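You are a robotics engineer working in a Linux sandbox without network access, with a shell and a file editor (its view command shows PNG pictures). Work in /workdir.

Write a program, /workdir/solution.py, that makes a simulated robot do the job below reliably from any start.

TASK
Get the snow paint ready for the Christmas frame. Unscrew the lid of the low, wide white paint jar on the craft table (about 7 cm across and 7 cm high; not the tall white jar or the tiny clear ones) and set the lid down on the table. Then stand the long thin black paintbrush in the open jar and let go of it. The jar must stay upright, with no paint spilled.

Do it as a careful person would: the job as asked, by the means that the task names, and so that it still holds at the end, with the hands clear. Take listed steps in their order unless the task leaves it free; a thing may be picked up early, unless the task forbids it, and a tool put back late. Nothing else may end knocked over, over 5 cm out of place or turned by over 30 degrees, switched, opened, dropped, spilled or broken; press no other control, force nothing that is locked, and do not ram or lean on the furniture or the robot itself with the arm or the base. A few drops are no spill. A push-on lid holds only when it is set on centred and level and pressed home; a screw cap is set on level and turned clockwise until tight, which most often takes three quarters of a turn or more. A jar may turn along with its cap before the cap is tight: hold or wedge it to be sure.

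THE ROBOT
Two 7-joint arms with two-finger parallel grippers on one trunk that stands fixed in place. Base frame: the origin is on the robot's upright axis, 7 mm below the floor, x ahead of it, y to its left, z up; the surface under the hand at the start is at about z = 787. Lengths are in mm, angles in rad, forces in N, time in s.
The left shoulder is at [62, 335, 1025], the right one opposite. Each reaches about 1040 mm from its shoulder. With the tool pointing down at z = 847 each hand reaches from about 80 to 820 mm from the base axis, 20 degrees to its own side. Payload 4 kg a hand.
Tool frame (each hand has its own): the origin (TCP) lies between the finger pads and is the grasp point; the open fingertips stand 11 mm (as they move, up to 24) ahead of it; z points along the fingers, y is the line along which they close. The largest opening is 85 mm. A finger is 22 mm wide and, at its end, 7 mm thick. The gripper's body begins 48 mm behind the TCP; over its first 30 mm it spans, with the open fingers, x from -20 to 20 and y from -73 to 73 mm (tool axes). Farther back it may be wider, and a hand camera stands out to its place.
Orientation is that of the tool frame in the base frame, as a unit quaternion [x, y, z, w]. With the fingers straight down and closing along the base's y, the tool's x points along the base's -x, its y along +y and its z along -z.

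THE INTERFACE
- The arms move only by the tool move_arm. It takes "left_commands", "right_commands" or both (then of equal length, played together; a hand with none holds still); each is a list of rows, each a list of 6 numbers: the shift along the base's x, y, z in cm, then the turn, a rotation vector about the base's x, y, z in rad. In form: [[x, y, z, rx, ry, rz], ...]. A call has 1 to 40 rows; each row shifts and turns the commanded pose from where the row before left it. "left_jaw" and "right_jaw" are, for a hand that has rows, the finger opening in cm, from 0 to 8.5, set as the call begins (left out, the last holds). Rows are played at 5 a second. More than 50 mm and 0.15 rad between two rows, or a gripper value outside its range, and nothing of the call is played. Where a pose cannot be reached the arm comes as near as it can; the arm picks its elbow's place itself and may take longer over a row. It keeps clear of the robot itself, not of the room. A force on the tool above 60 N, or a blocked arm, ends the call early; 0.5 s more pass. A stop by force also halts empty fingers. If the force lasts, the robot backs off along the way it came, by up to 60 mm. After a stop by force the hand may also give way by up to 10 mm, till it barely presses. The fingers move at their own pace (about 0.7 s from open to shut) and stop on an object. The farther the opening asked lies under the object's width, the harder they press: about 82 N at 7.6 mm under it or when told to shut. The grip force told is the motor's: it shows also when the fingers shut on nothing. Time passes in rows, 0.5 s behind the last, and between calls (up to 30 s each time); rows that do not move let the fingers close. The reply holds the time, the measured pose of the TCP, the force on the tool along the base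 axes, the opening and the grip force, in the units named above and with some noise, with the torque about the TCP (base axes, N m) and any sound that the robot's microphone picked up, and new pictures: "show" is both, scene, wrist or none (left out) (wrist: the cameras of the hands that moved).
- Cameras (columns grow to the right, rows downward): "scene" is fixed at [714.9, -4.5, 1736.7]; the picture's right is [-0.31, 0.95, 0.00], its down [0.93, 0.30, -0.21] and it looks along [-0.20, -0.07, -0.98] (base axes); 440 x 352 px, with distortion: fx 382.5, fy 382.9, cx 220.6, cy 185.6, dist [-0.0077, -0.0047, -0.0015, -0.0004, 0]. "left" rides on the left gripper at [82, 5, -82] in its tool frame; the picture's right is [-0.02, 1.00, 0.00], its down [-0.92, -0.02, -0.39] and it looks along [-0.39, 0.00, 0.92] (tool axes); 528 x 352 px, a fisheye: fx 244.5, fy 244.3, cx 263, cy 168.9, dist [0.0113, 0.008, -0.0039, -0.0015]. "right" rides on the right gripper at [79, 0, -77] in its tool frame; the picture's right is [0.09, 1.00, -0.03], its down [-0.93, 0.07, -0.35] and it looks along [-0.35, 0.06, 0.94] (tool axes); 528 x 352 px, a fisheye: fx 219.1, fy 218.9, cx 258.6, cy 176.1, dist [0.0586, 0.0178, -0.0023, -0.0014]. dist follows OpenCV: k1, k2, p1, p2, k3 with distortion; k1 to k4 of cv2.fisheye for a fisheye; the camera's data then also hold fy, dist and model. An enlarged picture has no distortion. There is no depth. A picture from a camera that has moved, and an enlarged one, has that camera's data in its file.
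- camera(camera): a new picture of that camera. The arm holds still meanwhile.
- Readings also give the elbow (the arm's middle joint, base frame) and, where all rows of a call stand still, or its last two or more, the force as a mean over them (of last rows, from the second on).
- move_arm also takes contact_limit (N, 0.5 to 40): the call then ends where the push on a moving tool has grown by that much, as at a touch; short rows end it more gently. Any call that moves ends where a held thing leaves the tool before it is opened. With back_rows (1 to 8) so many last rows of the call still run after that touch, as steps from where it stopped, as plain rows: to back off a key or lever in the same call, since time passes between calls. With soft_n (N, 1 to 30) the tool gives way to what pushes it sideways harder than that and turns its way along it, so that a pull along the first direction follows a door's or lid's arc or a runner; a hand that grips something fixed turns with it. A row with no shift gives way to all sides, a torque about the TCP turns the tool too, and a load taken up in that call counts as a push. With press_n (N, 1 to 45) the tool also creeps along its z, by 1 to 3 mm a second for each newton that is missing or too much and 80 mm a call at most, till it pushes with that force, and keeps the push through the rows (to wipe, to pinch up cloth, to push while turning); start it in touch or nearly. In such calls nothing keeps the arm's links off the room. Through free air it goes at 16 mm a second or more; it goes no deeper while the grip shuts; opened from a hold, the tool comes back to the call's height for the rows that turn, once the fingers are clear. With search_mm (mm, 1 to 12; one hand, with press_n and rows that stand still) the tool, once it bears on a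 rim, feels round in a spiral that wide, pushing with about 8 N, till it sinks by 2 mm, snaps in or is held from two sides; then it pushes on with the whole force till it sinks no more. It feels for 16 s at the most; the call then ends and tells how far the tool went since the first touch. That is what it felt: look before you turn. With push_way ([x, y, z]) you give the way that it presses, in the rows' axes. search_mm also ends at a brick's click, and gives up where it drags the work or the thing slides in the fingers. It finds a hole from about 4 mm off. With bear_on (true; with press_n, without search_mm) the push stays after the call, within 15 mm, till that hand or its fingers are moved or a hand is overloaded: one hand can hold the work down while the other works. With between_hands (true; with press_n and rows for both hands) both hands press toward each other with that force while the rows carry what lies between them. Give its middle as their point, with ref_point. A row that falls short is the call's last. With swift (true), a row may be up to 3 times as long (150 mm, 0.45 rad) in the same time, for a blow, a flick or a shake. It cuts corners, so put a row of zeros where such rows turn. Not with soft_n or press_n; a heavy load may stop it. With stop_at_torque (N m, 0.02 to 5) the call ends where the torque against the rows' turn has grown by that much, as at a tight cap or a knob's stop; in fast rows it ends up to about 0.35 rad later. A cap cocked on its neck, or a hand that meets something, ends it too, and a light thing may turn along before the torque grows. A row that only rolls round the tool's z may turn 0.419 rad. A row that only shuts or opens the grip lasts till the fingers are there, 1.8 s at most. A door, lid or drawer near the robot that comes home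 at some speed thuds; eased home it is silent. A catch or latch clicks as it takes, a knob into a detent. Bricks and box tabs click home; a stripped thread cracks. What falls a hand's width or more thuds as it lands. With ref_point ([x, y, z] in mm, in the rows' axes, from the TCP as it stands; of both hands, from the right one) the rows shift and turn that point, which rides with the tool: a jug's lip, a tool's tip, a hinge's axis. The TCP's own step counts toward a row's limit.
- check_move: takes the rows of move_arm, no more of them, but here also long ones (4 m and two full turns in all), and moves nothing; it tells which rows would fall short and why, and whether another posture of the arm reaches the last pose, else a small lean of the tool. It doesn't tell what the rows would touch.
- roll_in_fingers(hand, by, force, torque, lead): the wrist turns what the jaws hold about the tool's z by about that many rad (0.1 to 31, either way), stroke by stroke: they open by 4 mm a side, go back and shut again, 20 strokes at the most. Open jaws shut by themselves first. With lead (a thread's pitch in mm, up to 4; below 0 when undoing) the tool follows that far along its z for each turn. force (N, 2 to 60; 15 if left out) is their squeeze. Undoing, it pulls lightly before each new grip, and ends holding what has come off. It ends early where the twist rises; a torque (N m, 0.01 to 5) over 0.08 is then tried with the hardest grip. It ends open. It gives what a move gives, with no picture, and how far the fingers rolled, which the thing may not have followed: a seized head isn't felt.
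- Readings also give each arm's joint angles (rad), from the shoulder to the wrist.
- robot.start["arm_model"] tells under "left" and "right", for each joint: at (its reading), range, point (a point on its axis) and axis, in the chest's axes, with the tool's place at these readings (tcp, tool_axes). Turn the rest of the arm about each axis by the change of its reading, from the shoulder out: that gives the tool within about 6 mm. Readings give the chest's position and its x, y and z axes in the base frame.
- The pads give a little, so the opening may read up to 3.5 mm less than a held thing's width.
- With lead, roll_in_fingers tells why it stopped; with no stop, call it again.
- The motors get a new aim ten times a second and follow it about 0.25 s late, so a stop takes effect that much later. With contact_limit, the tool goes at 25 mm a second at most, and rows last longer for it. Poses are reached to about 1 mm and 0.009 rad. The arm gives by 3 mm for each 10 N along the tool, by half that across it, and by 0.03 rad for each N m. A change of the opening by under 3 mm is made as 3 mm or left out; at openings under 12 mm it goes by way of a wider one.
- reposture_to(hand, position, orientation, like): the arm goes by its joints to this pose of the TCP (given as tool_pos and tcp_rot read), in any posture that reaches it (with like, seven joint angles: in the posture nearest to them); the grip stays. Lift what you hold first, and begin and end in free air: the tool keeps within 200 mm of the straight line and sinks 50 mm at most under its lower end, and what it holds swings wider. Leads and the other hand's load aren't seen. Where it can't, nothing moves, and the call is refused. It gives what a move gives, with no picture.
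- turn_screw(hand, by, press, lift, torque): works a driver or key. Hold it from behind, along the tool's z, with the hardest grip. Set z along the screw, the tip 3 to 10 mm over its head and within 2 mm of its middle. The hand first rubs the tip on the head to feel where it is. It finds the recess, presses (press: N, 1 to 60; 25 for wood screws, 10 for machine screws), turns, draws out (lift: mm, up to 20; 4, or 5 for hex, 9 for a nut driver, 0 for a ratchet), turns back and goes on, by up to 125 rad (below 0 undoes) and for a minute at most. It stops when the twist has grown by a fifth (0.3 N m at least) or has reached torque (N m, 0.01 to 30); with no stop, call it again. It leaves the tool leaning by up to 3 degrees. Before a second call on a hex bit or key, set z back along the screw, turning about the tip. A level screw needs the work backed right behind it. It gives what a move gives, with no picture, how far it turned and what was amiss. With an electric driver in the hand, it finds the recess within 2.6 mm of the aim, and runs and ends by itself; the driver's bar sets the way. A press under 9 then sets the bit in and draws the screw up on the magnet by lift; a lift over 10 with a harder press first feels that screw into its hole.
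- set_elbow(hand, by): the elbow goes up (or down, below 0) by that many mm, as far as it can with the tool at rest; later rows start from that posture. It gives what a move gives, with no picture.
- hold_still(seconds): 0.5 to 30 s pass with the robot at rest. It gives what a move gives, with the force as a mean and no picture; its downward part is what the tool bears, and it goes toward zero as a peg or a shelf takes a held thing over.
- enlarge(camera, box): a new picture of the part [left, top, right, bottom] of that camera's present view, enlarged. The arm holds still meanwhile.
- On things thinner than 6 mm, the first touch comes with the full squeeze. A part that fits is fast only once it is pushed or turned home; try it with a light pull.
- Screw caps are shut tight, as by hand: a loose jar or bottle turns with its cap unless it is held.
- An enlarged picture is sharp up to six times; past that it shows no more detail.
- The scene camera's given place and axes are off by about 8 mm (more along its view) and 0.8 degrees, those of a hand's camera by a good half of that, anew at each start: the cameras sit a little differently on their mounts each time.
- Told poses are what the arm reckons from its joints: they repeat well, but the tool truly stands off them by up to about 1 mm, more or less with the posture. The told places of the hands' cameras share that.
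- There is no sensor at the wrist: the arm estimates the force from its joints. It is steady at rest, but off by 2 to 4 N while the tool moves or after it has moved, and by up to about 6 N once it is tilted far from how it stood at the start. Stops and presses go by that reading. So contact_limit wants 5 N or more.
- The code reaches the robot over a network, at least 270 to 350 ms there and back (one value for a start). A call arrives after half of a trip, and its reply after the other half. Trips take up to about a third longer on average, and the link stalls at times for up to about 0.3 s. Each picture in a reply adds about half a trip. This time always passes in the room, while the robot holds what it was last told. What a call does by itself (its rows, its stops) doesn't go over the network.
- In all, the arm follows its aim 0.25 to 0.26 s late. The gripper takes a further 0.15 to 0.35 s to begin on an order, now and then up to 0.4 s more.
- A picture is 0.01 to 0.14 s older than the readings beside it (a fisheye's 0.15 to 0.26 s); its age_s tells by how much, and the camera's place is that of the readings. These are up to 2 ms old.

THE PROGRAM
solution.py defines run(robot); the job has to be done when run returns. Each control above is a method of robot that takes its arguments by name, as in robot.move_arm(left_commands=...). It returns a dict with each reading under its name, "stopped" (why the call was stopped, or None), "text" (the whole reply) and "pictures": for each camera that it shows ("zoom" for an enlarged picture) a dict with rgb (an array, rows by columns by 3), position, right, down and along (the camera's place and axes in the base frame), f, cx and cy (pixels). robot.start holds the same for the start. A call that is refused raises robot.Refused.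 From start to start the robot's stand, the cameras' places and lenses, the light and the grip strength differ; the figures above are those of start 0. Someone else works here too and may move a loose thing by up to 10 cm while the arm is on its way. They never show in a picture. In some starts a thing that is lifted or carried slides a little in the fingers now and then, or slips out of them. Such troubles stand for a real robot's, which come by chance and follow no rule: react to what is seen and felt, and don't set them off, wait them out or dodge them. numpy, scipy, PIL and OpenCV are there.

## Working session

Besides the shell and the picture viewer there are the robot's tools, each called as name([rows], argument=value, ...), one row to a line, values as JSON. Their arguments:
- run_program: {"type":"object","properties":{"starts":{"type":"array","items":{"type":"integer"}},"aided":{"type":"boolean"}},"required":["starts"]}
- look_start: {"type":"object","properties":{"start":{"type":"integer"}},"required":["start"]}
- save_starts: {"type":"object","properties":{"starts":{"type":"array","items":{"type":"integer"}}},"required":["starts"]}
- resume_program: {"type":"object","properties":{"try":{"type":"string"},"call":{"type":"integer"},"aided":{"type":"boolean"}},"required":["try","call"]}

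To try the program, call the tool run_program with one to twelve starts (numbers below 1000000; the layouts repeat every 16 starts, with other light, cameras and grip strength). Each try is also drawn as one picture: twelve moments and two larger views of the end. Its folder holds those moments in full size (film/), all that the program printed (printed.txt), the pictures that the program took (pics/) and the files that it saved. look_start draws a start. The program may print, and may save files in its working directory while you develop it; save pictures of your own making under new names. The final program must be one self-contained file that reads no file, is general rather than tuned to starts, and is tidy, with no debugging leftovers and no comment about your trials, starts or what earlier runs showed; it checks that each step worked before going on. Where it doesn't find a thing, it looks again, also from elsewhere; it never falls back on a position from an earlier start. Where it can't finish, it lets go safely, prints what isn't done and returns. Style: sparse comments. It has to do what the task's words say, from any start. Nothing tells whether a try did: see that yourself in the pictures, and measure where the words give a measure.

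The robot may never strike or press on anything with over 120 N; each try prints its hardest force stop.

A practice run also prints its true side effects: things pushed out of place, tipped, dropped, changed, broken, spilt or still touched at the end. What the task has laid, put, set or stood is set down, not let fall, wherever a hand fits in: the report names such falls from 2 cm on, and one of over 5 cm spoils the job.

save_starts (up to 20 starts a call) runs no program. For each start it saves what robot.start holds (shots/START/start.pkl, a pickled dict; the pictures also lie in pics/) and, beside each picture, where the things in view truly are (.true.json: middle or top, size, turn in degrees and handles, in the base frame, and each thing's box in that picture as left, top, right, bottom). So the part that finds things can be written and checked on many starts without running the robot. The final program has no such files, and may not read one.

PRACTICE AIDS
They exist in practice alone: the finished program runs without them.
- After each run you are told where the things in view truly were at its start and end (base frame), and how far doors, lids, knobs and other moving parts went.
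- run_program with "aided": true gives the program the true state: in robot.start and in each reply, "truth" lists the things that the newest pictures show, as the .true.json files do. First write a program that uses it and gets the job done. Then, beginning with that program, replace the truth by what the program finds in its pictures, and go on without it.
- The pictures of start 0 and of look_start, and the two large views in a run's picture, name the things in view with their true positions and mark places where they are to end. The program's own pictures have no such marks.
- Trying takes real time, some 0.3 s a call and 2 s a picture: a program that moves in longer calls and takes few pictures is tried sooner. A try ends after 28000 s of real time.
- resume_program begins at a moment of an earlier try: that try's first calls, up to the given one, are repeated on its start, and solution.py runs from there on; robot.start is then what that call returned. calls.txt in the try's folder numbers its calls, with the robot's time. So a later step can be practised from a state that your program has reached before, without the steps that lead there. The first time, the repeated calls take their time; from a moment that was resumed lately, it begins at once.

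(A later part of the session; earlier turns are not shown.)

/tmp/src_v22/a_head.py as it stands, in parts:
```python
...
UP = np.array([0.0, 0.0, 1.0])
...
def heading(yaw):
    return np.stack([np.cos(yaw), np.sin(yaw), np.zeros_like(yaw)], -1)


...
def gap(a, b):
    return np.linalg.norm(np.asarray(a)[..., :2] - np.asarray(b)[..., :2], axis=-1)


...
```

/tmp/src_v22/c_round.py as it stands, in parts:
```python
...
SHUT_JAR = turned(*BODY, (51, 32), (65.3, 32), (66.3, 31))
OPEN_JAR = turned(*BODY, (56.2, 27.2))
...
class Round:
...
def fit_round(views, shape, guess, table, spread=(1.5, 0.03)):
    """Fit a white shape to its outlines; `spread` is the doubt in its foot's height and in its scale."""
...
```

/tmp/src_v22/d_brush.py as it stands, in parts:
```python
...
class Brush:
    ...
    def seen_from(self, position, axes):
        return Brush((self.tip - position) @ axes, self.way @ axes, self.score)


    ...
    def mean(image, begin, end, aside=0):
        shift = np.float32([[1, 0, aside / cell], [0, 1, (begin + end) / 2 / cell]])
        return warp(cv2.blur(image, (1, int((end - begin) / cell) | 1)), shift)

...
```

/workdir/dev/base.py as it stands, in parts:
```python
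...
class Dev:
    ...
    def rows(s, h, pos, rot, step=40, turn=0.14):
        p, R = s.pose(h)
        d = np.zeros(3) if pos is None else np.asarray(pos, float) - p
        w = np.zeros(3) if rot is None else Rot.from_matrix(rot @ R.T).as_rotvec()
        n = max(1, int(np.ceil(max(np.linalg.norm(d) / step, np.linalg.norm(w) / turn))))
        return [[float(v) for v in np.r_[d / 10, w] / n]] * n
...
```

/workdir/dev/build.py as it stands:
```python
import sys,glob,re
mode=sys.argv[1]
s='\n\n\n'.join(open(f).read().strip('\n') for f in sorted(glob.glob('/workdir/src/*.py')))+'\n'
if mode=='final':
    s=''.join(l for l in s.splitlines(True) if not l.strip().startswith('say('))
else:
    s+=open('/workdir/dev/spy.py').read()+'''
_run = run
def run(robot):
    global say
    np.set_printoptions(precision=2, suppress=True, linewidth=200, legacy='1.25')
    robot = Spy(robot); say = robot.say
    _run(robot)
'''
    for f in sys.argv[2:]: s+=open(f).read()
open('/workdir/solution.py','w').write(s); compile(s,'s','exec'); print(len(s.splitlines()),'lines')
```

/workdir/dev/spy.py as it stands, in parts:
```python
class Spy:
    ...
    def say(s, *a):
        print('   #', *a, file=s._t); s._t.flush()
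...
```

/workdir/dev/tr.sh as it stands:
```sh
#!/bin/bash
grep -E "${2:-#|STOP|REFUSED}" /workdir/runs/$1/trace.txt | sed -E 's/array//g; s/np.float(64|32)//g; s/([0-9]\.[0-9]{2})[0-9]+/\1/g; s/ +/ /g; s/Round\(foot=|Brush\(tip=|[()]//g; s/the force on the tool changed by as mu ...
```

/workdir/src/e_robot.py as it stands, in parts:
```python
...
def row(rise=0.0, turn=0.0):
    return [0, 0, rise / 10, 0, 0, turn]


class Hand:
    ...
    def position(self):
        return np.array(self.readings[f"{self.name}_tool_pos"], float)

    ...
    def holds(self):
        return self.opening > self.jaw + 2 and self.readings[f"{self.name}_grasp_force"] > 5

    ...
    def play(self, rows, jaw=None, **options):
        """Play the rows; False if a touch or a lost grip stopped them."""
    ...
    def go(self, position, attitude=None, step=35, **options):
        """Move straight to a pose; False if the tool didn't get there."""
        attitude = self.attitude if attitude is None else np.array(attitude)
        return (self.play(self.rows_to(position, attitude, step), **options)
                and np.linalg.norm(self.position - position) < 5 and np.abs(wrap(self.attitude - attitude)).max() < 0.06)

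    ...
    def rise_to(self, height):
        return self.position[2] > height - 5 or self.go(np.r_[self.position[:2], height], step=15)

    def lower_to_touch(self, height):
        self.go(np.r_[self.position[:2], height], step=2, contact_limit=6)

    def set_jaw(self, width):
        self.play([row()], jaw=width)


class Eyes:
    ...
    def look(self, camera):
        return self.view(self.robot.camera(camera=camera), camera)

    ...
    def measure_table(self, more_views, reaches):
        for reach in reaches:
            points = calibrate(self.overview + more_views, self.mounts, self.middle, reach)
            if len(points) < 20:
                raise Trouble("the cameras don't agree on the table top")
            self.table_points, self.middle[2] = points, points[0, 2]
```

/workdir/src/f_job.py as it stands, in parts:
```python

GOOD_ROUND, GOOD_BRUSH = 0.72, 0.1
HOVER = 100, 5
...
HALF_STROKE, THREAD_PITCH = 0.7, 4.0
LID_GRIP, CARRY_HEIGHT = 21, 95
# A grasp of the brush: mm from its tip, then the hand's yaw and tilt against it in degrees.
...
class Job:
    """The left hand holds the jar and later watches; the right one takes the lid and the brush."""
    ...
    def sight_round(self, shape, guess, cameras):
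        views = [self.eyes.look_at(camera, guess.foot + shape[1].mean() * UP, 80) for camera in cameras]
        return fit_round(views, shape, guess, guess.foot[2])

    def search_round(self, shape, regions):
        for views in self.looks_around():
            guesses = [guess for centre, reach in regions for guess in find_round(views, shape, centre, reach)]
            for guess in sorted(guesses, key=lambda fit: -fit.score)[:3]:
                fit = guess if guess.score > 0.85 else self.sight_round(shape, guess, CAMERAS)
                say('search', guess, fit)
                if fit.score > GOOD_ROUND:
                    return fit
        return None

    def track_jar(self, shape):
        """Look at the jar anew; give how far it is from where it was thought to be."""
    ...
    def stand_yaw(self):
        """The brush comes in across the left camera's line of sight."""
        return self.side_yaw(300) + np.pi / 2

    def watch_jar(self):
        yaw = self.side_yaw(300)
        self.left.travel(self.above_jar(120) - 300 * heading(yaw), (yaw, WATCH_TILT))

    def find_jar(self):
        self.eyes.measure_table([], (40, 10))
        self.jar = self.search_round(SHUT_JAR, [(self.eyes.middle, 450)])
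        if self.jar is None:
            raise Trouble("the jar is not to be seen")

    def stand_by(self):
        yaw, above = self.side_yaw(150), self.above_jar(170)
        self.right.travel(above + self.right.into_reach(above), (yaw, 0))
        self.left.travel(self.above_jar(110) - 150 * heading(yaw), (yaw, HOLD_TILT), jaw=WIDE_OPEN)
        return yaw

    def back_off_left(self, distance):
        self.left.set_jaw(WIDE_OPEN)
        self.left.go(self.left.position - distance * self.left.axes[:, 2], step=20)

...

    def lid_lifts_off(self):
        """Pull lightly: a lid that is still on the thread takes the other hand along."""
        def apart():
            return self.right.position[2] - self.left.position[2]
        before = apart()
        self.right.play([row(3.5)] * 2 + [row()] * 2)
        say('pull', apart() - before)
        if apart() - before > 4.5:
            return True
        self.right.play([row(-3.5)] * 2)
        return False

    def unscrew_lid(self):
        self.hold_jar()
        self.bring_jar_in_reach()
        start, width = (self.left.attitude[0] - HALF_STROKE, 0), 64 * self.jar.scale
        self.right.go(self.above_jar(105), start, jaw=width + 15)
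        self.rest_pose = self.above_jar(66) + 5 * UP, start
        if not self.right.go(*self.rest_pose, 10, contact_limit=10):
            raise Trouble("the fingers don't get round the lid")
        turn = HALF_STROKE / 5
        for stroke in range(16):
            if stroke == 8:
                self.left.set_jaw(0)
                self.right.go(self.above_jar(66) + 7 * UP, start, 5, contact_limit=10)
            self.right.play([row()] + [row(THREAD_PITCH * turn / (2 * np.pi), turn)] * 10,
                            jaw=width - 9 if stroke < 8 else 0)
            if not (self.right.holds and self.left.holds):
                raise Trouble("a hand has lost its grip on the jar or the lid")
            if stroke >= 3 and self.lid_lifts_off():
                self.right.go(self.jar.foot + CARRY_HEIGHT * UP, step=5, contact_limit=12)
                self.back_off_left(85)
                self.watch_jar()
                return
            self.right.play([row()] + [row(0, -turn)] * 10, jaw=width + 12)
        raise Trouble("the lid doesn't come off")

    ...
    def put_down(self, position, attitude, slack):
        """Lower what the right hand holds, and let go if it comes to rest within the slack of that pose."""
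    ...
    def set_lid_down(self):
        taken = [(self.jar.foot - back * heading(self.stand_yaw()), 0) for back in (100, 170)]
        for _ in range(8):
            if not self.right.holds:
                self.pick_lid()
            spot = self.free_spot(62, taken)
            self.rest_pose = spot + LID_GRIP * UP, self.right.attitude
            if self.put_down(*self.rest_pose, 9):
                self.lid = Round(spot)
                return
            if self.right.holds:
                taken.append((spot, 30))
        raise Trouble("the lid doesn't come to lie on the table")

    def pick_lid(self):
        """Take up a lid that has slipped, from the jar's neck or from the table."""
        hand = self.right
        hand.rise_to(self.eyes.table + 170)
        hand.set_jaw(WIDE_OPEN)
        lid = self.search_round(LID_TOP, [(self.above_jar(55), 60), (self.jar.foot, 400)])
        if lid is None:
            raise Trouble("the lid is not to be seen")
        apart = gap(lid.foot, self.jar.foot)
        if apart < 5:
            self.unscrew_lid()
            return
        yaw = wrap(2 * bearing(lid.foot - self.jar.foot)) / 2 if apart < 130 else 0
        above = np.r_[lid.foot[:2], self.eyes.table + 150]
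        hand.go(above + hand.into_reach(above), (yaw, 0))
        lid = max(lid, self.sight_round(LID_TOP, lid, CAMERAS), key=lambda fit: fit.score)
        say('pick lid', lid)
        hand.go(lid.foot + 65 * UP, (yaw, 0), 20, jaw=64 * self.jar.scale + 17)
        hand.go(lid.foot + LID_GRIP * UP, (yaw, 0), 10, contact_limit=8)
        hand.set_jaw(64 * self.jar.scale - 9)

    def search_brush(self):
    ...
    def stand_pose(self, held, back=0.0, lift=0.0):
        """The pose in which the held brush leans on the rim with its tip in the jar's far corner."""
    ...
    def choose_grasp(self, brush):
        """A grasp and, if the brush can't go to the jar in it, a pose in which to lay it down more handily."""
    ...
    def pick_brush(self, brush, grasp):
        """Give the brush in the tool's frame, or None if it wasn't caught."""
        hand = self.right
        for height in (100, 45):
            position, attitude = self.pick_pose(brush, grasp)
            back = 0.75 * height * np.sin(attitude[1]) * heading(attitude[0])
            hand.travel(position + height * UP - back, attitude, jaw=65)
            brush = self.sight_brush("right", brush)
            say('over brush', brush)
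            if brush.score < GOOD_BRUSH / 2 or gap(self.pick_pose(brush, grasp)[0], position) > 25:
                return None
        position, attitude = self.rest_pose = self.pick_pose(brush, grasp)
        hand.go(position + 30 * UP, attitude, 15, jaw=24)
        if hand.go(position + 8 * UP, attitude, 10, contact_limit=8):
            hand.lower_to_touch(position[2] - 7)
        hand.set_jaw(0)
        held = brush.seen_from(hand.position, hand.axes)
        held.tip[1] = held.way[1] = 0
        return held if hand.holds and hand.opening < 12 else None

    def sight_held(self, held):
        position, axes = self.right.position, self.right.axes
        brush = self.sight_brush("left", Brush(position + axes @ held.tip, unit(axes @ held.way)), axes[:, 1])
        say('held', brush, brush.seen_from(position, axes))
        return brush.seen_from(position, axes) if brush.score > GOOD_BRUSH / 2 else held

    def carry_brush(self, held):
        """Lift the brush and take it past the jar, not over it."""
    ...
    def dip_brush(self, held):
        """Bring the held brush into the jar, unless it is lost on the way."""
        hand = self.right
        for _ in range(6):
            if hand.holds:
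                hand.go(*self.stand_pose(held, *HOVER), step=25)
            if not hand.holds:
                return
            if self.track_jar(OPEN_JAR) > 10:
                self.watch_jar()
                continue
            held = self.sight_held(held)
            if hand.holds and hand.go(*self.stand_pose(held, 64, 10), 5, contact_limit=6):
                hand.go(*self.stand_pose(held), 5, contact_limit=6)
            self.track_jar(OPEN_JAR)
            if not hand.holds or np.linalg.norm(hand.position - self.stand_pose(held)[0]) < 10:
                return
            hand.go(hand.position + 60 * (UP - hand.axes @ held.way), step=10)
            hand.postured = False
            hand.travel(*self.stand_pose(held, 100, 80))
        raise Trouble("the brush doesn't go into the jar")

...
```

```bash
cd /workdir && for s in 1 10; do echo == $s; dev/tr.sh 023_start$s '#|STOP|TRUTH|REFUSED' | cut -c1-150 | sed -n '/pull [4-9]/,$p' | grep -v 'score=0.[0-3]' | head -19; done; for s in 5 7; do echo == $s;  dev/tr.sh 023_start$s '# grasp|# put|# slope|# stands|FORCED|left the tool|REFUSED' | cut -c1-170 ; done
```

```text
== 1
 # pull 8.10
 TRUTH snow paint jar [565.0, -52.0, 814.0] -101.0 0 [785.0, 842.0]
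 TRUTH snow paint jar lid [565.0, -52.0, 847.0] -140.0 0 [839.0, 855.0]
 TRUTH snow paint jar [565.0, -52.0, 818.0] -101.0 0 [789.0, 846.0]
 TRUTH snow paint jar lid [565.0, -51.0, 851.0] -140.0 0 [843.0, 859.0]
41 move_arm t=98.9 R [532.4,-43.8,866.1] F[-0.5,1.1,-0.3] Mz-0.06 o54.8 g0.1 q[0.4,0.8,-0.3,1.4,0.3,1.1,-1.1] STOP FORCED DROP
 TRUTH snow paint jar [519.0, -51.0, 799.0] -101.0 0 [770.0, 827.0]
 TRUTH snow paint jar lid [519.0, -51.0, 832.0] -140.0 0 [824.0, 840.0]
 # put down [448.5 -29.61 791.79] [532.4 -43.8 866.1] False
 # search [518.05, -50.75, 824.58], scale=1.00, score=0.58 [517.04, -50.82, 823.61], scale=1.00, score=0.68
 # search [518.3 , -50.85, 824.12], scale=1.01, score=0.60 [518.13, -50.62, 823.71], scale=0.99, score=0.78
 # pick lid [518.13, -50.62, 823.71], scale=0.99, score=0.78
 TRUTH snow paint jar [519.0, -49.0, 799.0] -101.0 0 [770.0, 827.0]
 TRUTH snow paint jar lid [519.0, -49.0, 832.0] -140.0 0 [824.0, 840.0]
 TRUTH snow paint jar [519.0, -49.0, 820.0] -101.0 0 [792.0, 849.0]
 TRUTH snow paint jar lid [519.0, -49.0, 854.0] -140.0 0 [846.0, 862.0]
87 move_arm t=142.0 R [492.5,-43.0,865.6] F[1.7,1.2,1.1] Mz0.09 o54.8 g0.0 q[0.5,0.7,-0.1,1.5,0.1,1.0,-0.6] STOP FORCED DROP
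 TRUTH snow paint jar [491.0, -44.0, 799.0] -101.0 0 [770.0, 827.0]
 TRUTH snow paint jar lid [491.0, -44.0, 832.0] -140.0 0 [824.0, 840.0]
== 10
 # pull 7.5
 TRUTH snow paint jar lid [660.0, -124.0, 852.0] -54.0 0 [844.0, 861.0]
45 move_arm t=107.6 R [656.2,-121.6,865.1] F[-0.4,0.9,0.9] Mz0.28 o54.8 g0.0 q[0.2,0.9,-0.3,1.0,0.2,1.2,-0.7] STOP FORCED DROP
 TRUTH snow paint jar lid [655.0, -121.0, 828.0] -54.0 15 [810.0, 846.0]
 # put down [576.64 -41.33 790.88] [ 656.2 -121.6 865.1] False
 # search [ 653.75, -121.2 , 826.01], scale=1.01, score=0.69 [ 652.95, -121.46, 825.45], scale=1.00, score=0.55
== 5
45 move_arm t=114.5 R [567.6,-34.2,872.6] F[0.5,-0.3,-1.4] Mz0.08 o55.1 g0.0 q[0.4,0.8,-0.3,1.2,0.2,1.1,-1.1] STOP FORCED DROP
 # put down [540.52 47.16 798.43] [567.6 -34.2 872.6] False
62 move_arm t=140.0 R [556.2,44.6,821.6] F[1.7,-0.6,-1.0] Mz-0.11 o55.4 g0.0 q[0.6,0.9,-0.1,1.1,0.1,1.1,-2.1] STOP FORCED DROP
 # put down [534.52 47.16 798.43] [556.2 44.6 821.6] False
 # put down [534.52 47.16 798.43] [534.8 47.5 799.1] True
 # grasp 94, 0, 42 None
102 move_arm t=210.1 R [490.9,-57.3,929.1] F[1.0,1.1,0.2] Mz0.13 o0.0 g69.2 q[0.3,0.5,-0.4,1.7,0.3,0.8,-0.4] STOP FORCED DROP
 # stands 0.17
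 # grasp 94, 0, 36 None
130 move_arm t=260.9 R [421.6,-89.8,887.4] F[1.2,0.8,-0.3] Mz0.08 o0.0 g69.9 q[0.6,0.3,-0.1,2.3,1.9,0.2,-2.1] STOP FORCED DROP
 # stands 0.18
 # grasp 94, 0, 36 None
360 move_arm t=586.5 R [515.3,-94.7,931.2] F[0.2,-0.4,-2.2] Mz-0.02 o0.0 g68.6 q[0.1,1.0,-1.0,1.1,0.7,1.7,-0.5] STOP stopped in row 1 right hand: the held thing left the 
 # stands 0.12
== 7
45 move_arm t=111.0 R [542.9,7.0,883.0] F[0.3,-0.7,1.3] Mz-0.07 o55.2 g0.0 q[0.4,0.8,-0.4,1.2,0.3,1.2,-1.2] STOP FORCED DROP
 # put down [520.29 53.58 809.05] [542.9 7. 883. ] False
62 move_arm t=137.6 R [613.4,63.2,827.9] F[-0.3,0.3,1.6] Mz-0.02 o55.2 g0.0 q[0.5,1.2,-0.6,0.7,0.6,1.4,0.4] STOP FORCED DROP
 # put down [559.29 65.58 809.05] [613.4 63.2 827.9] False
 # put down [559.29 65.58 809.05] [559.2 66.1 809. ] True
 # grasp 94, 0, 42 None
102 move_arm t=206.8 R [493.3,-87.4,965.3] F[-0.8,0.0,-0.6] Mz0.03 o0.0 g54.1 q[0.4,0.6,-0.2,1.3,0.1,1.4,-0.1] STOP FORCED DROP
 # stands 0.14
 # grasp 94, 0, 30 None
128 move_arm t=252.8 R [498.3,-90.8,962.8] F[-0.2,-0.3,-0.2] Mz0.03 o0.0 g54.4 q[0.4,0.8,-0.2,1.0,0.1,1.7,-0.1] STOP FORCED DROP
 # stands 0.15
 # grasp 94, 0, 30 None
 # stands 1.04
```

```bash
cd /workdir && sed -n '/^2[0-9] move_arm/,/^41 /p' runs/023_start1/trace.txt | sed -E 's/ q\[[^]]*\]//' | cut -c1-140 | grep -v 'camera\|enlarge' | head -44; echo; dev/tr.sh 023_start5 '#|STOP|TRUTH|REFUSED|move_arm|repost' | sed -n '/^130 /,$p' | sed -E 's/ Mz[^ ]*//; s/move_arm //' | cut -c1-150 | head -24
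```

```text
21 move_arm t=50.9 L [560.9,-45.4,801.1] F[0.5,1.8,0.3] Mz-0.26 o85.2 g0.0
   # jar Round(foot=array([564.04, -50.22, 771.33]), scale=0.993188433210592, score=0.9881031811237335)
25 move_arm t=53.9 L [561.1,-44.9,801.3] F[0.3,1.8,0.2] Mz-0.25 o70.4 g0.0
26 move_arm t=55.2 L [561.1,-44.9,801.4] F[0.0,1.6,0.3] Mz-0.15 o68.0 g31.6
27 move_arm t=57.2 R [564.0,-50.0,875.7] F[-1.0,2.4,0.8] Mz-0.01 o79.2 g0.0
28 move_arm t=59.4 R [564.4,-50.4,841.8] F[-0.3,1.7,1.4] Mz0.19 o79.2 g0.1
29 move_arm t=62.9 R [564.0,-50.9,842.8] F[-0.7,0.2,1.6] Mz-0.02 o64.0 g36.3
      TRUTH snow paint jar lid [565.0, -51.0, 830.0] -20.0 0 [822.0, 838.0]
30 move_arm t=66.3 R [564.2,-50.5,843.3] F[-0.1,1.9,0.3] Mz-0.12 o76.0 g0.1
31 move_arm t=69.7 R [563.9,-51.0,843.7] F[-0.5,0.9,-0.1] Mz0.1 o64.4 g31.5
      TRUTH snow paint jar lid [565.0, -51.0, 831.0] 60.0 0 [823.0, 839.0]
32 move_arm t=73.1 R [564.9,-50.7,844.1] F[-0.6,-0.4,0.8] Mz-0.05 o75.6 g0.2
33 move_arm t=76.5 R [563.8,-50.9,844.8] F[-0.2,-1.3,0.4] Mz0.06 o64.8 g34.3
      TRUTH snow paint jar lid [565.0, -51.0, 831.0] 140.0 0 [823.0, 840.0]
34 move_arm t=80.1 R [563.9,-50.5,844.6] F[-0.5,0.9,0.7] Mz0.09 o76.0 g0.2
35 move_arm t=83.7 R [563.7,-50.6,846.3] F[-2.3,1.3,3.0] Mz-0.05 o65.2 g33.9
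      TRUTH snow paint jar lid [565.0, -51.0, 832.0] -139.0 0 [824.0, 840.0]
36 move_arm t=86.0 R [564.0,-50.6,853.2] F[-2.2,2.0,0.8] Mz-0.06 o65.2 g33.7
      TRUTH snow paint jar [565.0, -51.0, 806.0] -100.0 0 [777.0, 834.0]
      TRUTH snow paint jar lid [565.0, -51.0, 839.0] -140.0 0 [831.0, 847.0]
   # pull 8.100000000000136
37 move_arm t=87.4 R [564.1,-51.4,861.3] F[-0.1,1.8,-11.4] Mz-0.22 o65.2 g33.7
      TRUTH snow paint jar [565.0, -52.0, 814.0] -101.0 0 [785.0, 842.0]
      TRUTH snow paint jar lid [565.0, -52.0, 847.0] -140.0 0 [839.0, 855.0]
38 move_arm t=89.8 L [562.4,-46.0,811.4] F[2.0,-0.6,-1.7] Mz-0.28 o85.2 g0.1
      TRUTH snow paint jar [565.0, -52.0, 818.0] -101.0 0 [789.0, 846.0]
      TRUTH snow paint jar lid [565.0, -51.0, 851.0] -140.0 0 [843.0, 859.0]
39 move_arm t=91.6 L [523.9,26.9,827.1] F[1.6,1.4,-0.4] Mz-0.44 o85.2 g0.1
40 move_arm t=93.7 L [433.6,220.0,890.5] F[-0.1,0.1,-1.9] Mz-0.11 o85.2 g0.0
41 move_arm t=98.9 R [532.4,-43.8,866.1] F[-0.5,1.1,-0.3] Mz-0.06 o54.8 g0.1 STOP FORCED DROP

130 t=260.9 R [421.6,-89.8,887.4] F[1.2,0.8,-0.3] o0.0 g69.9 q[0.6,0.3,-0.1,2.3,1.9,0.2,-2.1] STOP FORCED DROP
 TRUTH fine paintbrush [428.0, -87.0, 781.0] 24.0 117 [777.0, 785.0]
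131 t=262.5 R [421.6,-89.8,887.5] F[1.1,0.9,-0.1] o14.0 g0.1 q[0.6,0.3,-0.1,2.3,1.9,0.2,-2.1]
132 t=264.2 R [421.6,-89.8,887.5] F[1.1,0.9,-0.4] o44.6 g0.1 q[0.6,0.3,-0.1,2.3,1.9,0.2,-2.1]
133 t=266.6 R [421.5,-90.2,957.8] F[2.4,0.9,-1.1] o44.6 g0.0 q[0.3,0.1,-0.4,2.2,0.7,0.3,-0.9]
 # jar [577.84, -66.65, 775.87], scale=1.00, score=0.91
 # stands 0.18
 # brush scene [506.53, -50.96, 780.43], way=[0.91, 0.41, 0. ], score=0.17 [508. , -48.12, 780.43], way=[0.91, 0.41, 0. ], score=0.46
 # grasp 94, 0, 36 None
146 t=282.2 R [377.5,-106.4,902.7] F[2.7,1.2,1.1] o64.8 g0.1 q[0.5,0.2,-0.3,2.5,2.1,0.3,-2.4]
 # over brush [510.61, -50.29, 780.43], way=[0.92, 0.4 , 0. ], score=0.57
149 t=285.1 R [400.9,-96.6,847.7] F[2.4,0.8,1.8] o64.8 g0.0 q[0.4,0.5,-0.4,2.5,2.4,0.6,-2.7]
 # over brush [510.61, -50.29, 780.43], way=[0.92, 0.4 , 0. ], score=0.49
151 t=287.9 R [420.7,-90.8,832.3] F[2.2,0.7,1.3] o23.8 g0.0 q[0.4,0.6,-0.4,2.5,2.4,0.6,-2.7]
152 t=289.7 R [419.4,-89.9,811.4] F[1.5,0.5,0.7] o23.8 g0.0 q[0.4,0.6,-0.5,2.5,2.5,0.7,-2.7]
153 t=291.9 R [419.4,-89.9,804.4] F[1.8,0.6,2.0] o23.8 g0.1 q[0.4,0.7,-0.5,2.5,2.5,0.7,-2.7] STOP stopped in row 6 right hand: touch
154 t=293.8 R [419.4,-89.9,804.6] F[2.5,1.5,1.5] o6.5 g85.2 q[0.4,0.7,-0.5,2.5,2.5,0.7,-2.7]
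155 t=296.0 R [419.4,-89.9,882.2] F[1.5,0.7,0.4] o6.5 g85.3 q[0.4,0.4,-0.3,2.4,2.2,0.4,-2.4]
 TRUTH fine paintbrush [428.0, -86.0, 858.0] 24.0 116 [854.0, 863.0]
156 t=300.6 R [501.9,-102.8,956.4] F[1.4,-0.3,-1.0] o6.5 g85.2 q[0.1,0.9,-0.9,1.1,0.5,1.7,-0.4]
 TRUTH fine paintbrush [492.0, -108.0, 933.0] 26.0 106 [861.0, 1005.0]
 # jar [576.72, -66.12, 776.18], scale=1.00, score=0.81
 # held [543.36, -82.58, 861.86], way=[ 0.56, 0.27, -0.79], score=0.21 [69.22, 0. , 79.21], way=[ 0.8, -0. , 0.6], score=0.21
163 t=306.7 R [519.1,-94.9,933.3] F[0.0,-0.4,-1.5] o6.5 g85.7 q[0.1,0.9,-0.8,1.1,0.5,1.6,-0.4]
```

```bash
cd /workdir && dev/tr.sh 023_start5 '#|STOP|TRUTH|REFUSED|move_arm|repost' | sed -n '/^163 /,$p' | sed -E 's/ Mz[^ ]*//; s/move_arm //; s/ q\[[^]]*\]//' | grep -v 'search.*score=0.[0-5]' | cut -c1-130 | head -40; grep 'TRUTH snow paint jar \[' runs/023_start5/trace.txt | tail -3; for s in 3 7 8 12; do dev/tr.sh 023_start$s '# jar' | tail -3; done
```

```text
163 t=306.7 R [519.1,-94.9,933.3] F[0.0,-0.4,-1.5] o6.5 g85.7
 TRUTH fine paintbrush [509.0, -100.0, 910.0] 25.0 106 [838.0, 981.0]
164 t=310.6 R [555.4,-76.6,874.6] F[0.3,-0.8,-2.3] o6.5 g85.6
 TRUTH fine paintbrush [546.0, -82.0, 851.0] 26.0 106 [780.0, 923.0]
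 # jar [575.52, -67.13, 776.68], scale=1.00, score=0.57
188 t=333.6 R [555.2,-76.5,977.9] F[1.2,-0.2,-1.6] o6.5 g85.5
 TRUTH fine paintbrush [545.0, -81.0, 954.0] 26.0 106 [883.0, 1026.0]
189 t=336.7 R [449.5,-300.1,1037.0] F[3.6,0.6,0.1] o6.5 g85.3
 TRUTH fine paintbrush [458.0, -295.0, 1013.0] 29.0 116 [1007.0, 1020.0]
 # search [577.53, -65.12, 778.05], scale=1.00, score=0.92 [577.53, -65.12, 778.05], scale=1.00, score=0.92
193 t=347.5 R [396.2,-329.0,1099.0] F[2.9,1.3,-0.9] o6.5 g84.9
 TRUTH fine paintbrush [405.0, -324.0, 1075.0] 29.0 116 [1069.0, 1082.0]
194 reposture_to t=353.9 R [499.1,-103.4,1034.3] F[1.1,0.5,-1.3] o6.5 g85.1
 TRUTH fine paintbrush [489.0, -108.0, 1011.0] 26.0 106 [939.0, 1082.0]
195 t=354.9 R [498.9,-103.2,1034.3] F[0.9,0.4,-1.4] o6.5 g85.3
196 t=356.7 R [499.1,-102.7,957.9] F[-0.3,-2.2,-2.2] o6.5 g85.3
 TRUTH fine paintbrush [489.0, -108.0, 935.0] 26.0 106 [862.0, 1007.0]
 # jar [577.25, -65.5 , 776.42], scale=1.00, score=0.90
 # held [540.24, -82.86, 863.39], way=[ 0.55, 0.27, -0.79], score=0.00 [68.06, 0. , 79.91], way=[0.79, 0. , 0.61], score=0.00
202 t=362.3 R [518.5,-94.3,935.4] F[0.1,-0.3,-1.5] o6.5 g85.2
 TRUTH fine paintbrush [509.0, -99.0, 912.0] 26.0 106 [840.0, 983.0]
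203 t=366.2 R [554.5,-76.0,876.2] F[1.4,-0.4,-2.2] o6.5 g84.9
 TRUTH snow paint jar [575.0, -68.0, 806.0] -88.0 0 [778.0, 835.0]
 TRUTH fine paintbrush [545.0, -81.0, 853.0] 26.0 107 [781.0, 924.0]
 # jar [575.14, -67.47, 776.64], scale=1.00, score=0.55
227 t=389.5 R [554.1,-75.6,977.6] F[0.2,-0.1,-2.5] o6.5 g85.4
 TRUTH fine paintbrush [544.0, -80.0, 954.0] 26.0 106 [881.0, 1026.0]
228 t=392.2 R [449.1,-300.5,1037.2] F[2.3,1.4,0.0] o6.5 g85.2
 TRUTH fine paintbrush [458.0, -295.0, 1013.0] 29.0 116 [1005.0, 1021.0]
 # search [576.22, -65.86, 777.84], scale=1.00, score=0.93 [576.22, -65.86, 777.84], scale=1.00, score=0.93
232 t=403.9 R [396.9,-329.6,1098.9] F[2.1,1.7,0.7] o6.5 g85.4
 TRUTH fine paintbrush [406.0, -325.0, 1075.0] 29.0 116 [1067.0, 1083.0]
233 reposture_to t=409.5 R [497.6,-103.4,1034.1] F[1.5,-1.0,-1.8] o6.5 g85.5
 TRUTH fine paintbrush [488.0, -108.0, 1010.0] 26.0 106 [938.0, 1083.0]
234 t=410.6 R [497.8,-103.5,1033.0] F[1.6,-0.4,-1.0] o6.5 g84.6
235 t=412.1 R [497.4,-104.3,959.4] F[1.5,0.5,-0.9] o6.5 g84.6
 TRUTH fine paintbrush [488.0, -109.0, 936.0] 26.0 106 [863.0, 1008.0]
 # jar [575.84, -65.97, 776.49], scale=1.00, score=0.92
 # held [538.23, -84.76, 863.64], way=[ 0.55, 0.26, -0.8 ], score=0.00 [67.03, 0. , 82.02], way=[0.78, 0. , 0.63], score=0.00
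241 t=417.8 R [517.2,-93.4,933.5] F[-0.6,-0.2,-1.3] o6.5 g84.9
      TRUTH snow paint jar [577.0, -68.0, 806.0] -88.0 1 [777.0, 836.0]
      TRUTH snow paint jar [575.0, -68.0, 806.0] -88.0 0 [778.0, 835.0]
      TRUTH snow paint jar [572.0, -69.0, 806.0] -88.0 0 [778.0, 835.0]
 # jar [ 600.9 , -105.43, 783.58], scale=0.99, score=0.89
 # jar [ 600.6 , -105.7 , 783.66], scale=0.99, score=0.90
 # jar [ 600.51, -105.54, 783.77], scale=0.99, score=0.94
 # jar [573.52, -53.72, 787.47], scale=0.99, score=0.94
 # jar [571.48, -54.82, 787.55], scale=1.00, score=0.81
 # jar [571.6 , -54.86, 787.5 ], scale=1.00, score=0.90
 # jar [ 638.9 , -114.67, 785.17], scale=1.00, score=0.91
 # jar [ 637.49, -115.78, 785.09], scale=1.00, score=0.89
 # jar [ 637.56, -115.84, 785.09], scale=1.00, score=0.91
 # jar [ 611.75, -146.98, 772.43], scale=1.00, score=0.98
 # jar [ 611.63, -147.41, 771.84], scale=1.00, score=0.93
 # jar [ 611.67, -147.2 , 771.94], scale=1.00, score=0.95
```

```bash
cd /workdir && python3 - <<'E'
s=open('src/f_job.py').read()
def rep(a,b,cnt=1):
    global s
    assert s.count(a)>=1,a
    s=s.replace(a,b,cnt)
def between(a,b,new):
    global s
    i=s.index(a); j=s.index(b,i)
    s=s[:i]+new+s[j:]
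rep("GOOD_ROUND, GOOD_BRUSH = 0.72, 0.1","GOOD_JAR, GOOD_LID, GOOD_BRUSH = 0.72, 0.55, 0.1")
rep("def search_round(self, shape, regions):","def search_round(self, shape, regions, good=GOOD_JAR):")
rep("if fit.score > GOOD_ROUND:","if fit.score > good:")
s=s.replace("GOOD_ROUND","GOOD_JAR")
rep("(self.jar.foot, 400)])","(self.jar.foot, 400)], GOOD_LID)")
between('    def lid_lifts_off','    def unscrew_lid','''    def lid_lifts_off(self):
        """Pull lightly: a lid that is still on the thread takes the other hand along, or the jar alone."""
        start, left_start = self.right.position, self.left.position
        self.right.play([row(3.5)] * 2 + [row()] * 2)
        say('pull', (self.right.position - start)[2] - (self.left.position - left_start)[2])
        if (self.right.position - start)[2] - (self.left.position - left_start)[2] > 4.5:
            self.right.go(self.jar.foot + CARRY_HEIGHT * UP, step=5, contact_limit=8)
            views = [self.eyes.look("left"), self.eyes.look("right")]
            lifted = Round(self.jar.foot + self.right.position - start, self.jar.scale)
            left_behind, taken_along = (fit_round(views, shape, guess, guess.foot[2])
                                        for shape, guess in ((OPEN_JAR, self.jar), (SHUT_JAR, lifted)))
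            say('parted', left_behind, taken_along)
            if self.right.position[2] > start[2] + 15 and left_behind.score > taken_along.score:
                return True
        self.right.go(start, step=5)
        return False

''')
rep('''                self.right.go(self.jar.foot + CARRY_HEIGHT * UP, step=5, contact_limit=12)
                self.back_off_left(85)''','''                self.back_off_left(85)''')
rep('''taken = [(self.jar.foot - back * heading(self.stand_yaw()), 0) for back in (100, 170)]''',
'''lanes = heading(self.stand_yaw() - np.array([0, np.pi / 2]))
        taken = [(self.jar.foot - back * lane, 10) for back in (100, 170) for lane in lanes]''')
rep('''        return brush.seen_from(position, axes) if brush.score > GOOD_BRUSH / 2 else held
''','''        seen = brush.seen_from(position, axes)
        return seen if seen.score > GOOD_BRUSH / 2 or np.linalg.norm(seen.tip - held.tip) < 15 else held
''')
rep('''            self.track_jar(OPEN_JAR)
            if not hand.holds or np.linalg.norm(hand.position - self.stand_pose(held)[0]) < 10:
                return
''','''            jar = self.sight_round(OPEN_JAR, self.jar, ("left", "right"))
            say('still', jar)
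            still_there = jar.score > GOOD_JAR / 2 and gap(jar.foot, self.jar.foot) < 10
            if not hand.holds or (still_there and np.linalg.norm(hand.position - self.stand_pose(held)[0]) < 10):
                return
''')
rep("        hand.set_jaw(0)\n        held","        hand.set_jaw(BRUSH_JAW)\n        held")
rep("LID_GRIP, CARRY_HEIGHT = 21, 95","LID_GRIP, CARRY_HEIGHT, BRUSH_JAW = 21, 95, 0")
open('src/f_job.py','w').write(s)
s=open('src/e_robot.py').read()
rep("self.opening > self.jaw + 2","self.opening > self.jaw + 0.8")
open('src/e_robot.py','w').write(s)
E
cat > dev/endure.py <<'E'
# development only: how a brush that is lost at the steep attitude behaves, by grip force
def _run(robot):
    job = Job(robot); job.find_jar(); job.lid = Round(np.zeros(3)); job.stand_by()
    job.eyes.measure_table([job.eyes.look("left"), job.eyes.look("right")], (16, 6)); job.track_jar(SHUT_JAR); job.watch_jar()
    hand = job.right; used = 0
    for k in range(6):
        try:
            brush = job.search_brush(); grasp, handier = job.choose_grasp(brush)
        except Trouble as t: print(t); return
        held = job.pick_brush(brush, grasp)
        if held and handier: print('shift', grasp, job.put_down(*handier, 40)); continue
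        if held:
            t0 = hand.readings['time']; g = hand.readings['right_grasp_force']; o = hand.opening
            job.carry_brush(held)
            p, a = job.stand_pose(held, *HOVER); p = p + 90 * heading(job.stand_yaw() + np.pi / 2)
            n = 0
            while hand.holds and used + hand.readings['time'] - t0 < 300:
                n += 1; hand.go(p + (n % 2) * 25 * UP, a, 25 if n == 1 else 5)
            dt = hand.readings['time'] - t0; used += dt
            robot.hold_still(seconds=1); robot.camera(camera='scene')
            print(f'o{o} g{g} held {dt:.0f}s n{n}', 'kept' if hand.holds else 'LOST', hand.position.round(), robot._truth['fine paintbrush']['centre'])
            if hand.holds: return
        hand.set_jaw(30); hand.rise_to(job.eyes.table + 170)
E
python3 dev/build.py dev dev/endure.py
```

```text
989 lines
```

run_program(starts=[1,3,5,7,30], aided=true)

```text
start 1: the program ran to its end; ended at 288 s after 128 calls; force stops 0; side effects: brush on the floor; brush was dropped, not set down; picture: runs/024_start1/film.png
truly, at the start (base frame, mm): snow paint jar middle [565.0, -51.0, 799.0], turned -100.0 degrees; fine paintbrush middle [749.0, 135.0, 774.0], turned 25.0 degrees; snow paint jar lid middle [565.0, -51.0, 829.0], turned -100.0 degrees; soft dusting brush middle [587.0, -210.0, 776.0], turned -79.0 degrees; flat paintbrush middle [650.0, -226.0, 775.0], turned -88.0 degrees; clear wrapper middle [685.0, 154.0, 776.0], its own corners [[651.0, 157.0, 771.0], [660.0, 133.0, 771.0], [718.0, 158.0, 771.0], [713.0, 173.0, 771.0]], 72% lying open
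truly, at the end (base frame, mm): snow paint jar middle [565.0, -51.0, 799.0], turned -100.0 degrees; clear wrapper middle [685.0, 154.0, 776.0], its own corners [[651.0, 157.0, 771.0], [660.0, 133.0, 771.0], [718.0, 158.0, 771.0], [713.0, 173.0, 771.0]], 72% lying open; soft dusting brush middle [587.0, -210.0, 776.0], turned -79.0 degrees; snow paint jar lid middle [565.0, -51.0, 829.0], turned -100.0 degrees; fox card middle [599.0, 470.0, 771.0], turned -4.0 degrees; flat paintbrush middle [650.0, -226.0, 775.0], turned -88.0 degrees; paste spatula middle [777.0, 80.0, 778.0], turned -144.0 degrees; frosted paper sprig middle [690.0, 484.0, 771.0], turned 48.0 degrees; Christmas frame middle [800.0, 309.0, 785.0], turned -84.0 degrees; paper deer cutout middle [714.0, 466.0, 771.0], turned 26.0 degrees; small sorting dish middle [709.0, -59.0, 784.0], turned -39.0 degrees; sponge middle [778.0, -340.0, 787.0]; paper hat cutout middle [659.0, 560.0, 771.0], turned 104.0 degrees; paper leaf middle [738.0, 512.0, 771.0], turned -33.0 degrees; paper baubles cutout middle [711.0, 541.0, 772.0], turned -128.0 degrees; paper leaf sprig middle [774.0, 479.0, 771.0], turned -66.0 degrees
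o6.4 g36.0 held 147s n72 LOST [446.  -6. 951.] [200.0, -178.0, 34.0]
the brush is not to be seen

start 3: the program ran to its end; ended at 372 s after 177 calls; force stops 0; side effects: brush is still touched; picture: runs/024_start3/film.png
truly, at the start (base frame, mm): snow paint jar middle [601.0, -104.0, 813.0], turned -113.0 degrees; fine paintbrush middle [795.0, 68.0, 788.0], turned 17.0 degrees; snow paint jar lid middle [601.0, -104.0, 843.0], turned -113.0 degrees; soft dusting brush middle [592.0, -293.0, 790.0], turned -49.0 degrees; flat paintbrush middle [679.0, -264.0, 789.0], turned -81.0 degrees; small sorting dish middle [764.0, -190.0, 798.0], turned -111.0 degrees; sponge middle [775.0, -370.0, 801.0]; paste spatula middle [815.0, 9.0, 792.0], turned -152.0 degrees; clear wrapper middle [734.0, 95.0, 790.0], its own corners [[700.0, 102.0, 785.0], [706.0, 77.0, 785.0], [767.0, 95.0, 785.0], [764.0, 110.0, 785.0]], 72% lying open
truly, at the end (base frame, mm): snow paint jar middle [601.0, -104.0, 813.0], turned -113.0 degrees; fine paintbrush middle [474.0, -65.0, 941.0], turned 26.0 degrees; snow paint jar lid middle [601.0, -104.0, 843.0], turned -113.0 degrees; clear wrapper middle [734.0, 95.0, 790.0], its own corners [[700.0, 102.0, 785.0], [706.0, 77.0, 785.0], [767.0, 95.0, 785.0], [764.0, 110.0, 785.0]], 72% lying open; soft dusting brush middle [592.0, -293.0, 790.0], turned -49.0 degrees; flat paintbrush middle [679.0, -264.0, 789.0], turned -81.0 degrees; paste spatula middle [815.0, 9.0, 792.0], turned -152.0 degrees; small sorting dish middle [764.0, -190.0, 798.0], turned -111.0 degrees; fox card middle [699.0, 423.0, 785.0], turned -41.0 degrees; Christmas frame middle [868.0, 233.0, 799.0], turned -92.0 degrees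; frosted paper sprig middle [782.0, 421.0, 785.0], turned 40.0 degrees; paper deer cutout middle [803.0, 400.0, 786.0], turned 18.0 degrees
o6.4 g41.6 held 302s n144 kept [483. -61. 963.] [474.0, -65.0, 941.0]

start 5: the program ran to its end; ended at 372 s after 174 calls; force stops 0; side effects: brush is still touched; picture: runs/024_start5/film.png
truly, at the start (base frame, mm): snow paint jar middle [577.0, -66.0, 806.0], turned -89.0 degrees; fine paintbrush middle [774.0, 149.0, 781.0], turned 24.0 degrees; snow paint jar lid middle [577.0, -66.0, 836.0], turned -89.0 degrees; soft dusting brush middle [616.0, -233.0, 783.0], turned -75.0 degrees; flat paintbrush middle [683.0, -212.0, 782.0], turned -88.0 degrees; clear wrapper middle [710.0, 169.0, 783.0], its own corners [[676.0, 172.0, 778.0], [684.0, 148.0, 778.0], [742.0, 172.0, 778.0], [738.0, 187.0, 778.0]], 72% lying open
truly, at the end (base frame, mm): snow paint jar middle [577.0, -66.0, 806.0], turned -89.0 degrees; fine paintbrush middle [451.0, -26.0, 959.0], turned 27.0 degrees; snow paint jar lid middle [577.0, -66.0, 836.0], turned -89.0 degrees; clear wrapper middle [710.0, 169.0, 783.0], its own corners [[676.0, 172.0, 778.0], [684.0, 148.0, 778.0], [742.0, 172.0, 778.0], [738.0, 187.0, 778.0]], 72% lying open; soft dusting brush middle [616.0, -233.0, 783.0], turned -75.0 degrees; flat paintbrush middle [683.0, -212.0, 782.0], turned -88.0 degrees; paste spatula middle [800.0, 92.0, 785.0], turned -146.0 degrees; small sorting dish middle [781.0, -125.0, 790.0], turned -47.0 degrees; fox card middle [680.0, 496.0, 778.0], turned 172.0 degrees; Christmas frame middle [828.0, 321.0, 792.0], turned -85.0 degrees; frosted paper sprig middle [721.0, 498.0, 778.0], turned 46.0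 degrees; paper deer cutout middle [745.0, 480.0, 779.0], turned 24.0 degrees
o6.5 g85.3 held 300s n141 kept [460. -21. 984.] [451.0, -26.0, 959.0]

start 7: the program ran to its end; ended at 341 s after 149 calls; force stops 0; side effects: brush on the floor; brush was dropped, not set down; picture: runs/024_start7/film.png
truly, at the start (base frame, mm): snow paint jar middle [574.0, -53.0, 815.0], turned -81.0 degrees; fine paintbrush middle [762.0, 177.0, 790.0], turned 25.0 degrees; snow paint jar lid middle [574.0, -53.0, 845.0], turned -81.0 degrees; soft dusting brush middle [644.0, -252.0, 792.0], turned -89.0 degrees; flat paintbrush middle [675.0, -146.0, 792.0], turned -74.0 degrees; clear wrapper middle [698.0, 196.0, 792.0], its own corners [[664.0, 199.0, 787.0], [672.0, 175.0, 787.0], [730.0, 200.0, 787.0], [726.0, 215.0, 788.0]], 72% lying open; paste spatula middle [790.0, 122.0, 794.0], turned -144.0 degrees; small sorting dish middle [762.0, -24.0, 800.0], turned -129.0 degrees
truly, at the end (base frame, mm): snow paint jar middle [574.0, -53.0, 815.0], turned -81.0 degrees; clear wrapper middle [698.0, 196.0, 792.0], its own corners [[664.0, 199.0, 787.0], [672.0, 175.0, 787.0], [730.0, 200.0, 787.0], [726.0, 215.0, 788.0]], 72% lying open; snow paint jar lid middle [574.0, -53.0, 845.0], turned -81.0 degrees; soft dusting brush middle [644.0, -252.0, 792.0], turned -89.0 degrees; paste spatula middle [790.0, 122.0, 794.0], turned -144.0 degrees; flat paintbrush middle [675.0, -146.0, 792.0], turned -74.0 degrees; sponge middle [785.0, -273.0, 803.0]; Christmas frame middle [812.0, 351.0, 801.0], turned -84.0 degrees; small sorting dish middle [762.0, -24.0, 800.0], turned -129.0 degrees; fox card middle [673.0, 548.0, 788.0], turned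 -35.0 degrees; paper deer cutout middle [725.0, 508.0, 788.0], turned 26.0 degrees; frosted paper sprig middle [702.0, 525.0, 787.0], turned 48.0 degrees
o6.5 g66.8 held 6s n0 LOST [466.  35. 892.] [476.0, 43.0, 790.0]
o6.5 g66.7 held 150s n71 LOST [455. -10. 994.] [112.0, -150.0, 10.0]
the brush is not to be seen

start 30: the program ran to its end; ended at 197 s after 76 calls; force stops 0; side effects: brush on the floor; picture: runs/024_start30/film.png
truly, at the start (base frame, mm): snow paint jar middle [621.0, -170.0, 804.0], turned -88.0 degrees; fine paintbrush middle [803.0, 22.0, 779.0], turned 19.0 degrees; snow paint jar lid middle [621.0, -170.0, 834.0], turned -88.0 degrees; soft dusting brush middle [624.0, -372.0, 781.0], turned -88.0 degrees; flat paintbrush middle [714.0, -349.0, 780.0], turned -97.0 degrees; clear wrapper middle [741.0, 47.0, 781.0], its own corners [[707.0, 53.0, 776.0], [713.0, 29.0, 776.0], [774.0, 48.0, 776.0], [770.0, 63.0, 776.0]], 72% lying open; small sorting dish middle [821.0, -237.0, 788.0], turned -79.0 degrees; sponge middle [788.0, -458.0, 792.0]
truly, at the end (base frame, mm): snow paint jar middle [621.0, -170.0, 804.0], turned -88.0 degrees; snow paint jar lid middle [621.0, -170.0, 834.0], turned -88.0 degrees; clear wrapper middle [741.0, 47.0, 781.0], its own corners [[707.0, 53.0, 776.0], [713.0, 29.0, 776.0], [774.0, 48.0, 776.0], [770.0, 63.0, 776.0]], 72% lying open; soft dusting brush middle [624.0, -372.0, 781.0], turned -88.0 degrees; paste spatula middle [824.0, -36.0, 783.0], turned -150.0 degrees; flat paintbrush middle [714.0, -349.0, 780.0], turned -97.0 degrees; Christmas frame middle [871.0, 189.0, 790.0], turned -90.0 degrees; fox card middle [736.0, 403.0, 776.0], turned 102.0 degrees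; frosted paper sprig middle [779.0, 374.0, 776.0], turned 42.0 degrees; paper deer cutout middle [801.0, 354.0, 777.0], turned 20.0 degrees; small sorting dish middle [821.0, -237.0, 788.0], turned -79.0 degrees
o6.3 g47.4 held 56s n24 LOST [ 502. -127.  955.] [-172.0, -429.0, -1.0]
the brush is not to be seen
```

```bash
cd /workdir && cat > dev/creep.py <<'E'
import re,sys,numpy as np
for run in sys.argv[1:]:
    L=open(f'/workdir/runs/{run}/trace.txt').read().splitlines(); rows=[]
    for a,b in zip(L,L[1:]):
        m=re.search(r't=([\d.]+) R \[([^]]*)\].* o([\d.]+) g([\d.]+)',a); n=re.search(r'fine paintbrush \[([^]]*)\] (\S+) (\S+) \[([^]]*)\]',b)
        if m and n and 3<float(m[3])<9:
            p=np.array(eval(m[2])); c=np.array(eval(n[1])); z=eval(n[4])
            if z[1]-z[0]>100: rows.append([float(m[1]),*(c-p),z[1]-z[0],float(n[3]),float(m[3])])
    R=np.array(rows); k=max(len(R)//6,1)
    print(run); np.set_printoptions(precision=1,suppress=True)
    for i in range(0,len(R)-k+1,k): print('  ',R[i:i+k].mean(0))
E
python3 dev/creep.py 024_start{1,3,5,7,30}; grep -h -B2 -A3 'left the tool' runs/024_start7/trace.txt | sed -E 's/ q\[[^]]*\]//' | cut -c1-170
```

```text
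024_start1
   [ 83.6  -7.7  -3.7 -25.5 144.4  51.4   6.4]
   [105.1  -7.9  -3.5 -26.1 144.5  51.5   6.4]
   [126.7  -7.9  -3.5 -26.5 144.6  51.9   6.4]
   [148.2  -7.9  -3.6 -26.7 144.5  51.9   6.4]
   [169.5  -7.8  -3.6 -27.  145.   51.8   6.4]
   [191.   -7.8  -3.5 -27.2 144.8  51.9   6.4]
024_start3
   [100.   -9.3  -4.  -22.2 144.5  51.8   6.4]
   [148.9  -9.2  -4.  -22.4 144.6  51.7   6.4]
   [198.   -9.5  -4.  -22.2 144.6  51.7   6.4]
   [247.1  -9.3  -4.  -22.2 144.5  51.7   6.4]
   [296.3  -9.4  -4.  -22.3 144.6  51.8   6.4]
   [345.9  -9.3  -4.1 -22.3 144.5  51.8   6.4]
024_start5
   [100.5  -8.8  -4.7 -24.7 144.6  52.    6.5]
   [149.   -8.8  -4.7 -25.1 144.6  51.9   6.5]
   [197.   -8.7  -4.6 -25.1 144.6  52.    6.5]
   [244.6  -8.7  -4.5 -25.3 144.4  52.    6.5]
   [292.5  -8.6  -4.5 -25.2 144.7  52.    6.5]
   [340.6  -8.7  -4.7 -25.2 144.7  52.    6.5]
024_start7
   [120.2  -8.2  -4.1 -25.6 151.6 114.2   6.5]
   [142.9  -8.2  -4.2 -26.2 152.  114.    6.5]
   [165.9  -8.2  -4.2 -26.3 151.7 114.3   6.5]
   [188.5  -8.3  -4.1 -26.2 151.7 114.4   6.5]
   [211.1  -8.2  -4.3 -26.2 151.8 114.4   6.5]
   [233.8  -8.3  -4.3 -26.2 151.8 114.    6.5]
024_start30
   [ 75.5  -7.9  -4.1 -24.9 145.   52.    6.3]
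   [ 81.6  -8.2  -4.2 -25.1 144.7  51.7   6.3]
   [ 87.6  -8.2  -4.  -25.8 144.7  51.7   6.3]
   [ 93.7  -8.1  -4.5 -25.5 144.7  52.    6.3]
   [ 99.8  -8.3  -4.4 -25.6 145.3  52.    6.3]
   [105.9  -8.3  -4.2 -25.3 144.7  51.7   6.3]
   [111.6  -8.5  -4.2 -25.8 145.   52.    6.3]
30 move_arm t=71.4 R [750.4,172.7,892.5] F[-1.6,0.5,-0.6] Mz-0.3 o6.5 g66.6
      TRUTH fine paintbrush [762.0, 178.0, 870.0] 25.0 9 [867.0, 874.0]
31 move_arm t=74.8 R [466.0,34.9,892.3] F[-0.6,0.3,0.2] Mz-0.15 o0.0 g54.2 STOP stopped in row 11 (right hand): the held thing left the tool; the commanded pose is now th
      TRUTH fine paintbrush [476.0, 43.0, 790.0] 18.0 135 [786.0, 795.0]
32 hold_still t=76.7
33 camera t=76.7 {'camera': 'scene'}
--
123 move_arm t=252.3 R [455.4,-9.4,967.0] F[-0.8,-1.6,0.3] Mz-0.19 o6.5 g66.2
      TRUTH fine paintbrush [447.0, -14.0, 940.0] 25.0 114 [864.0, 1016.0]
124 move_arm t=254.3 R [455.1,-9.6,993.9] F[-0.1,-0.9,1.3] Mz-0.19 o0.0 g54.1 STOP stopped in row 6 (right hand): the held thing left the tool; the commanded pose is now 
      TRUTH fine paintbrush [112.0, -152.0, 35.0] 19.0 153 [19.0, 51.0]
125 hold_still t=256.1
      TRUTH fine paintbrush [112.0, -150.0, 10.0] 20.0 135 [6.0, 15.0]
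```

```bash
cd /workdir && python3 - <<'E'
s=open('src/f_job.py').read()
a="""            hand.lower_to_touch(position[2] - 7)
"""
assert a in s
s=s.replace(a,a+"            hand.play([row(-3.5)])\n")
open('src/f_job.py','w').write(s)
s=open('dev/creep.py').read()
s=s.replace("*(c-p),z[1]-z[0],float(n[3]),float(m[3])]","0.78*np.hypot(*(c-p)[:2])-0.63*(c-p)[2],0.63*np.hypot(*(c-p)[:2])+0.78*(c-p)[2],z[1]-z[0]]")
open('dev/creep.py','w').write(s)
E
python3 dev/build.py dev dev/endure.py
```

```text
990 lines
```

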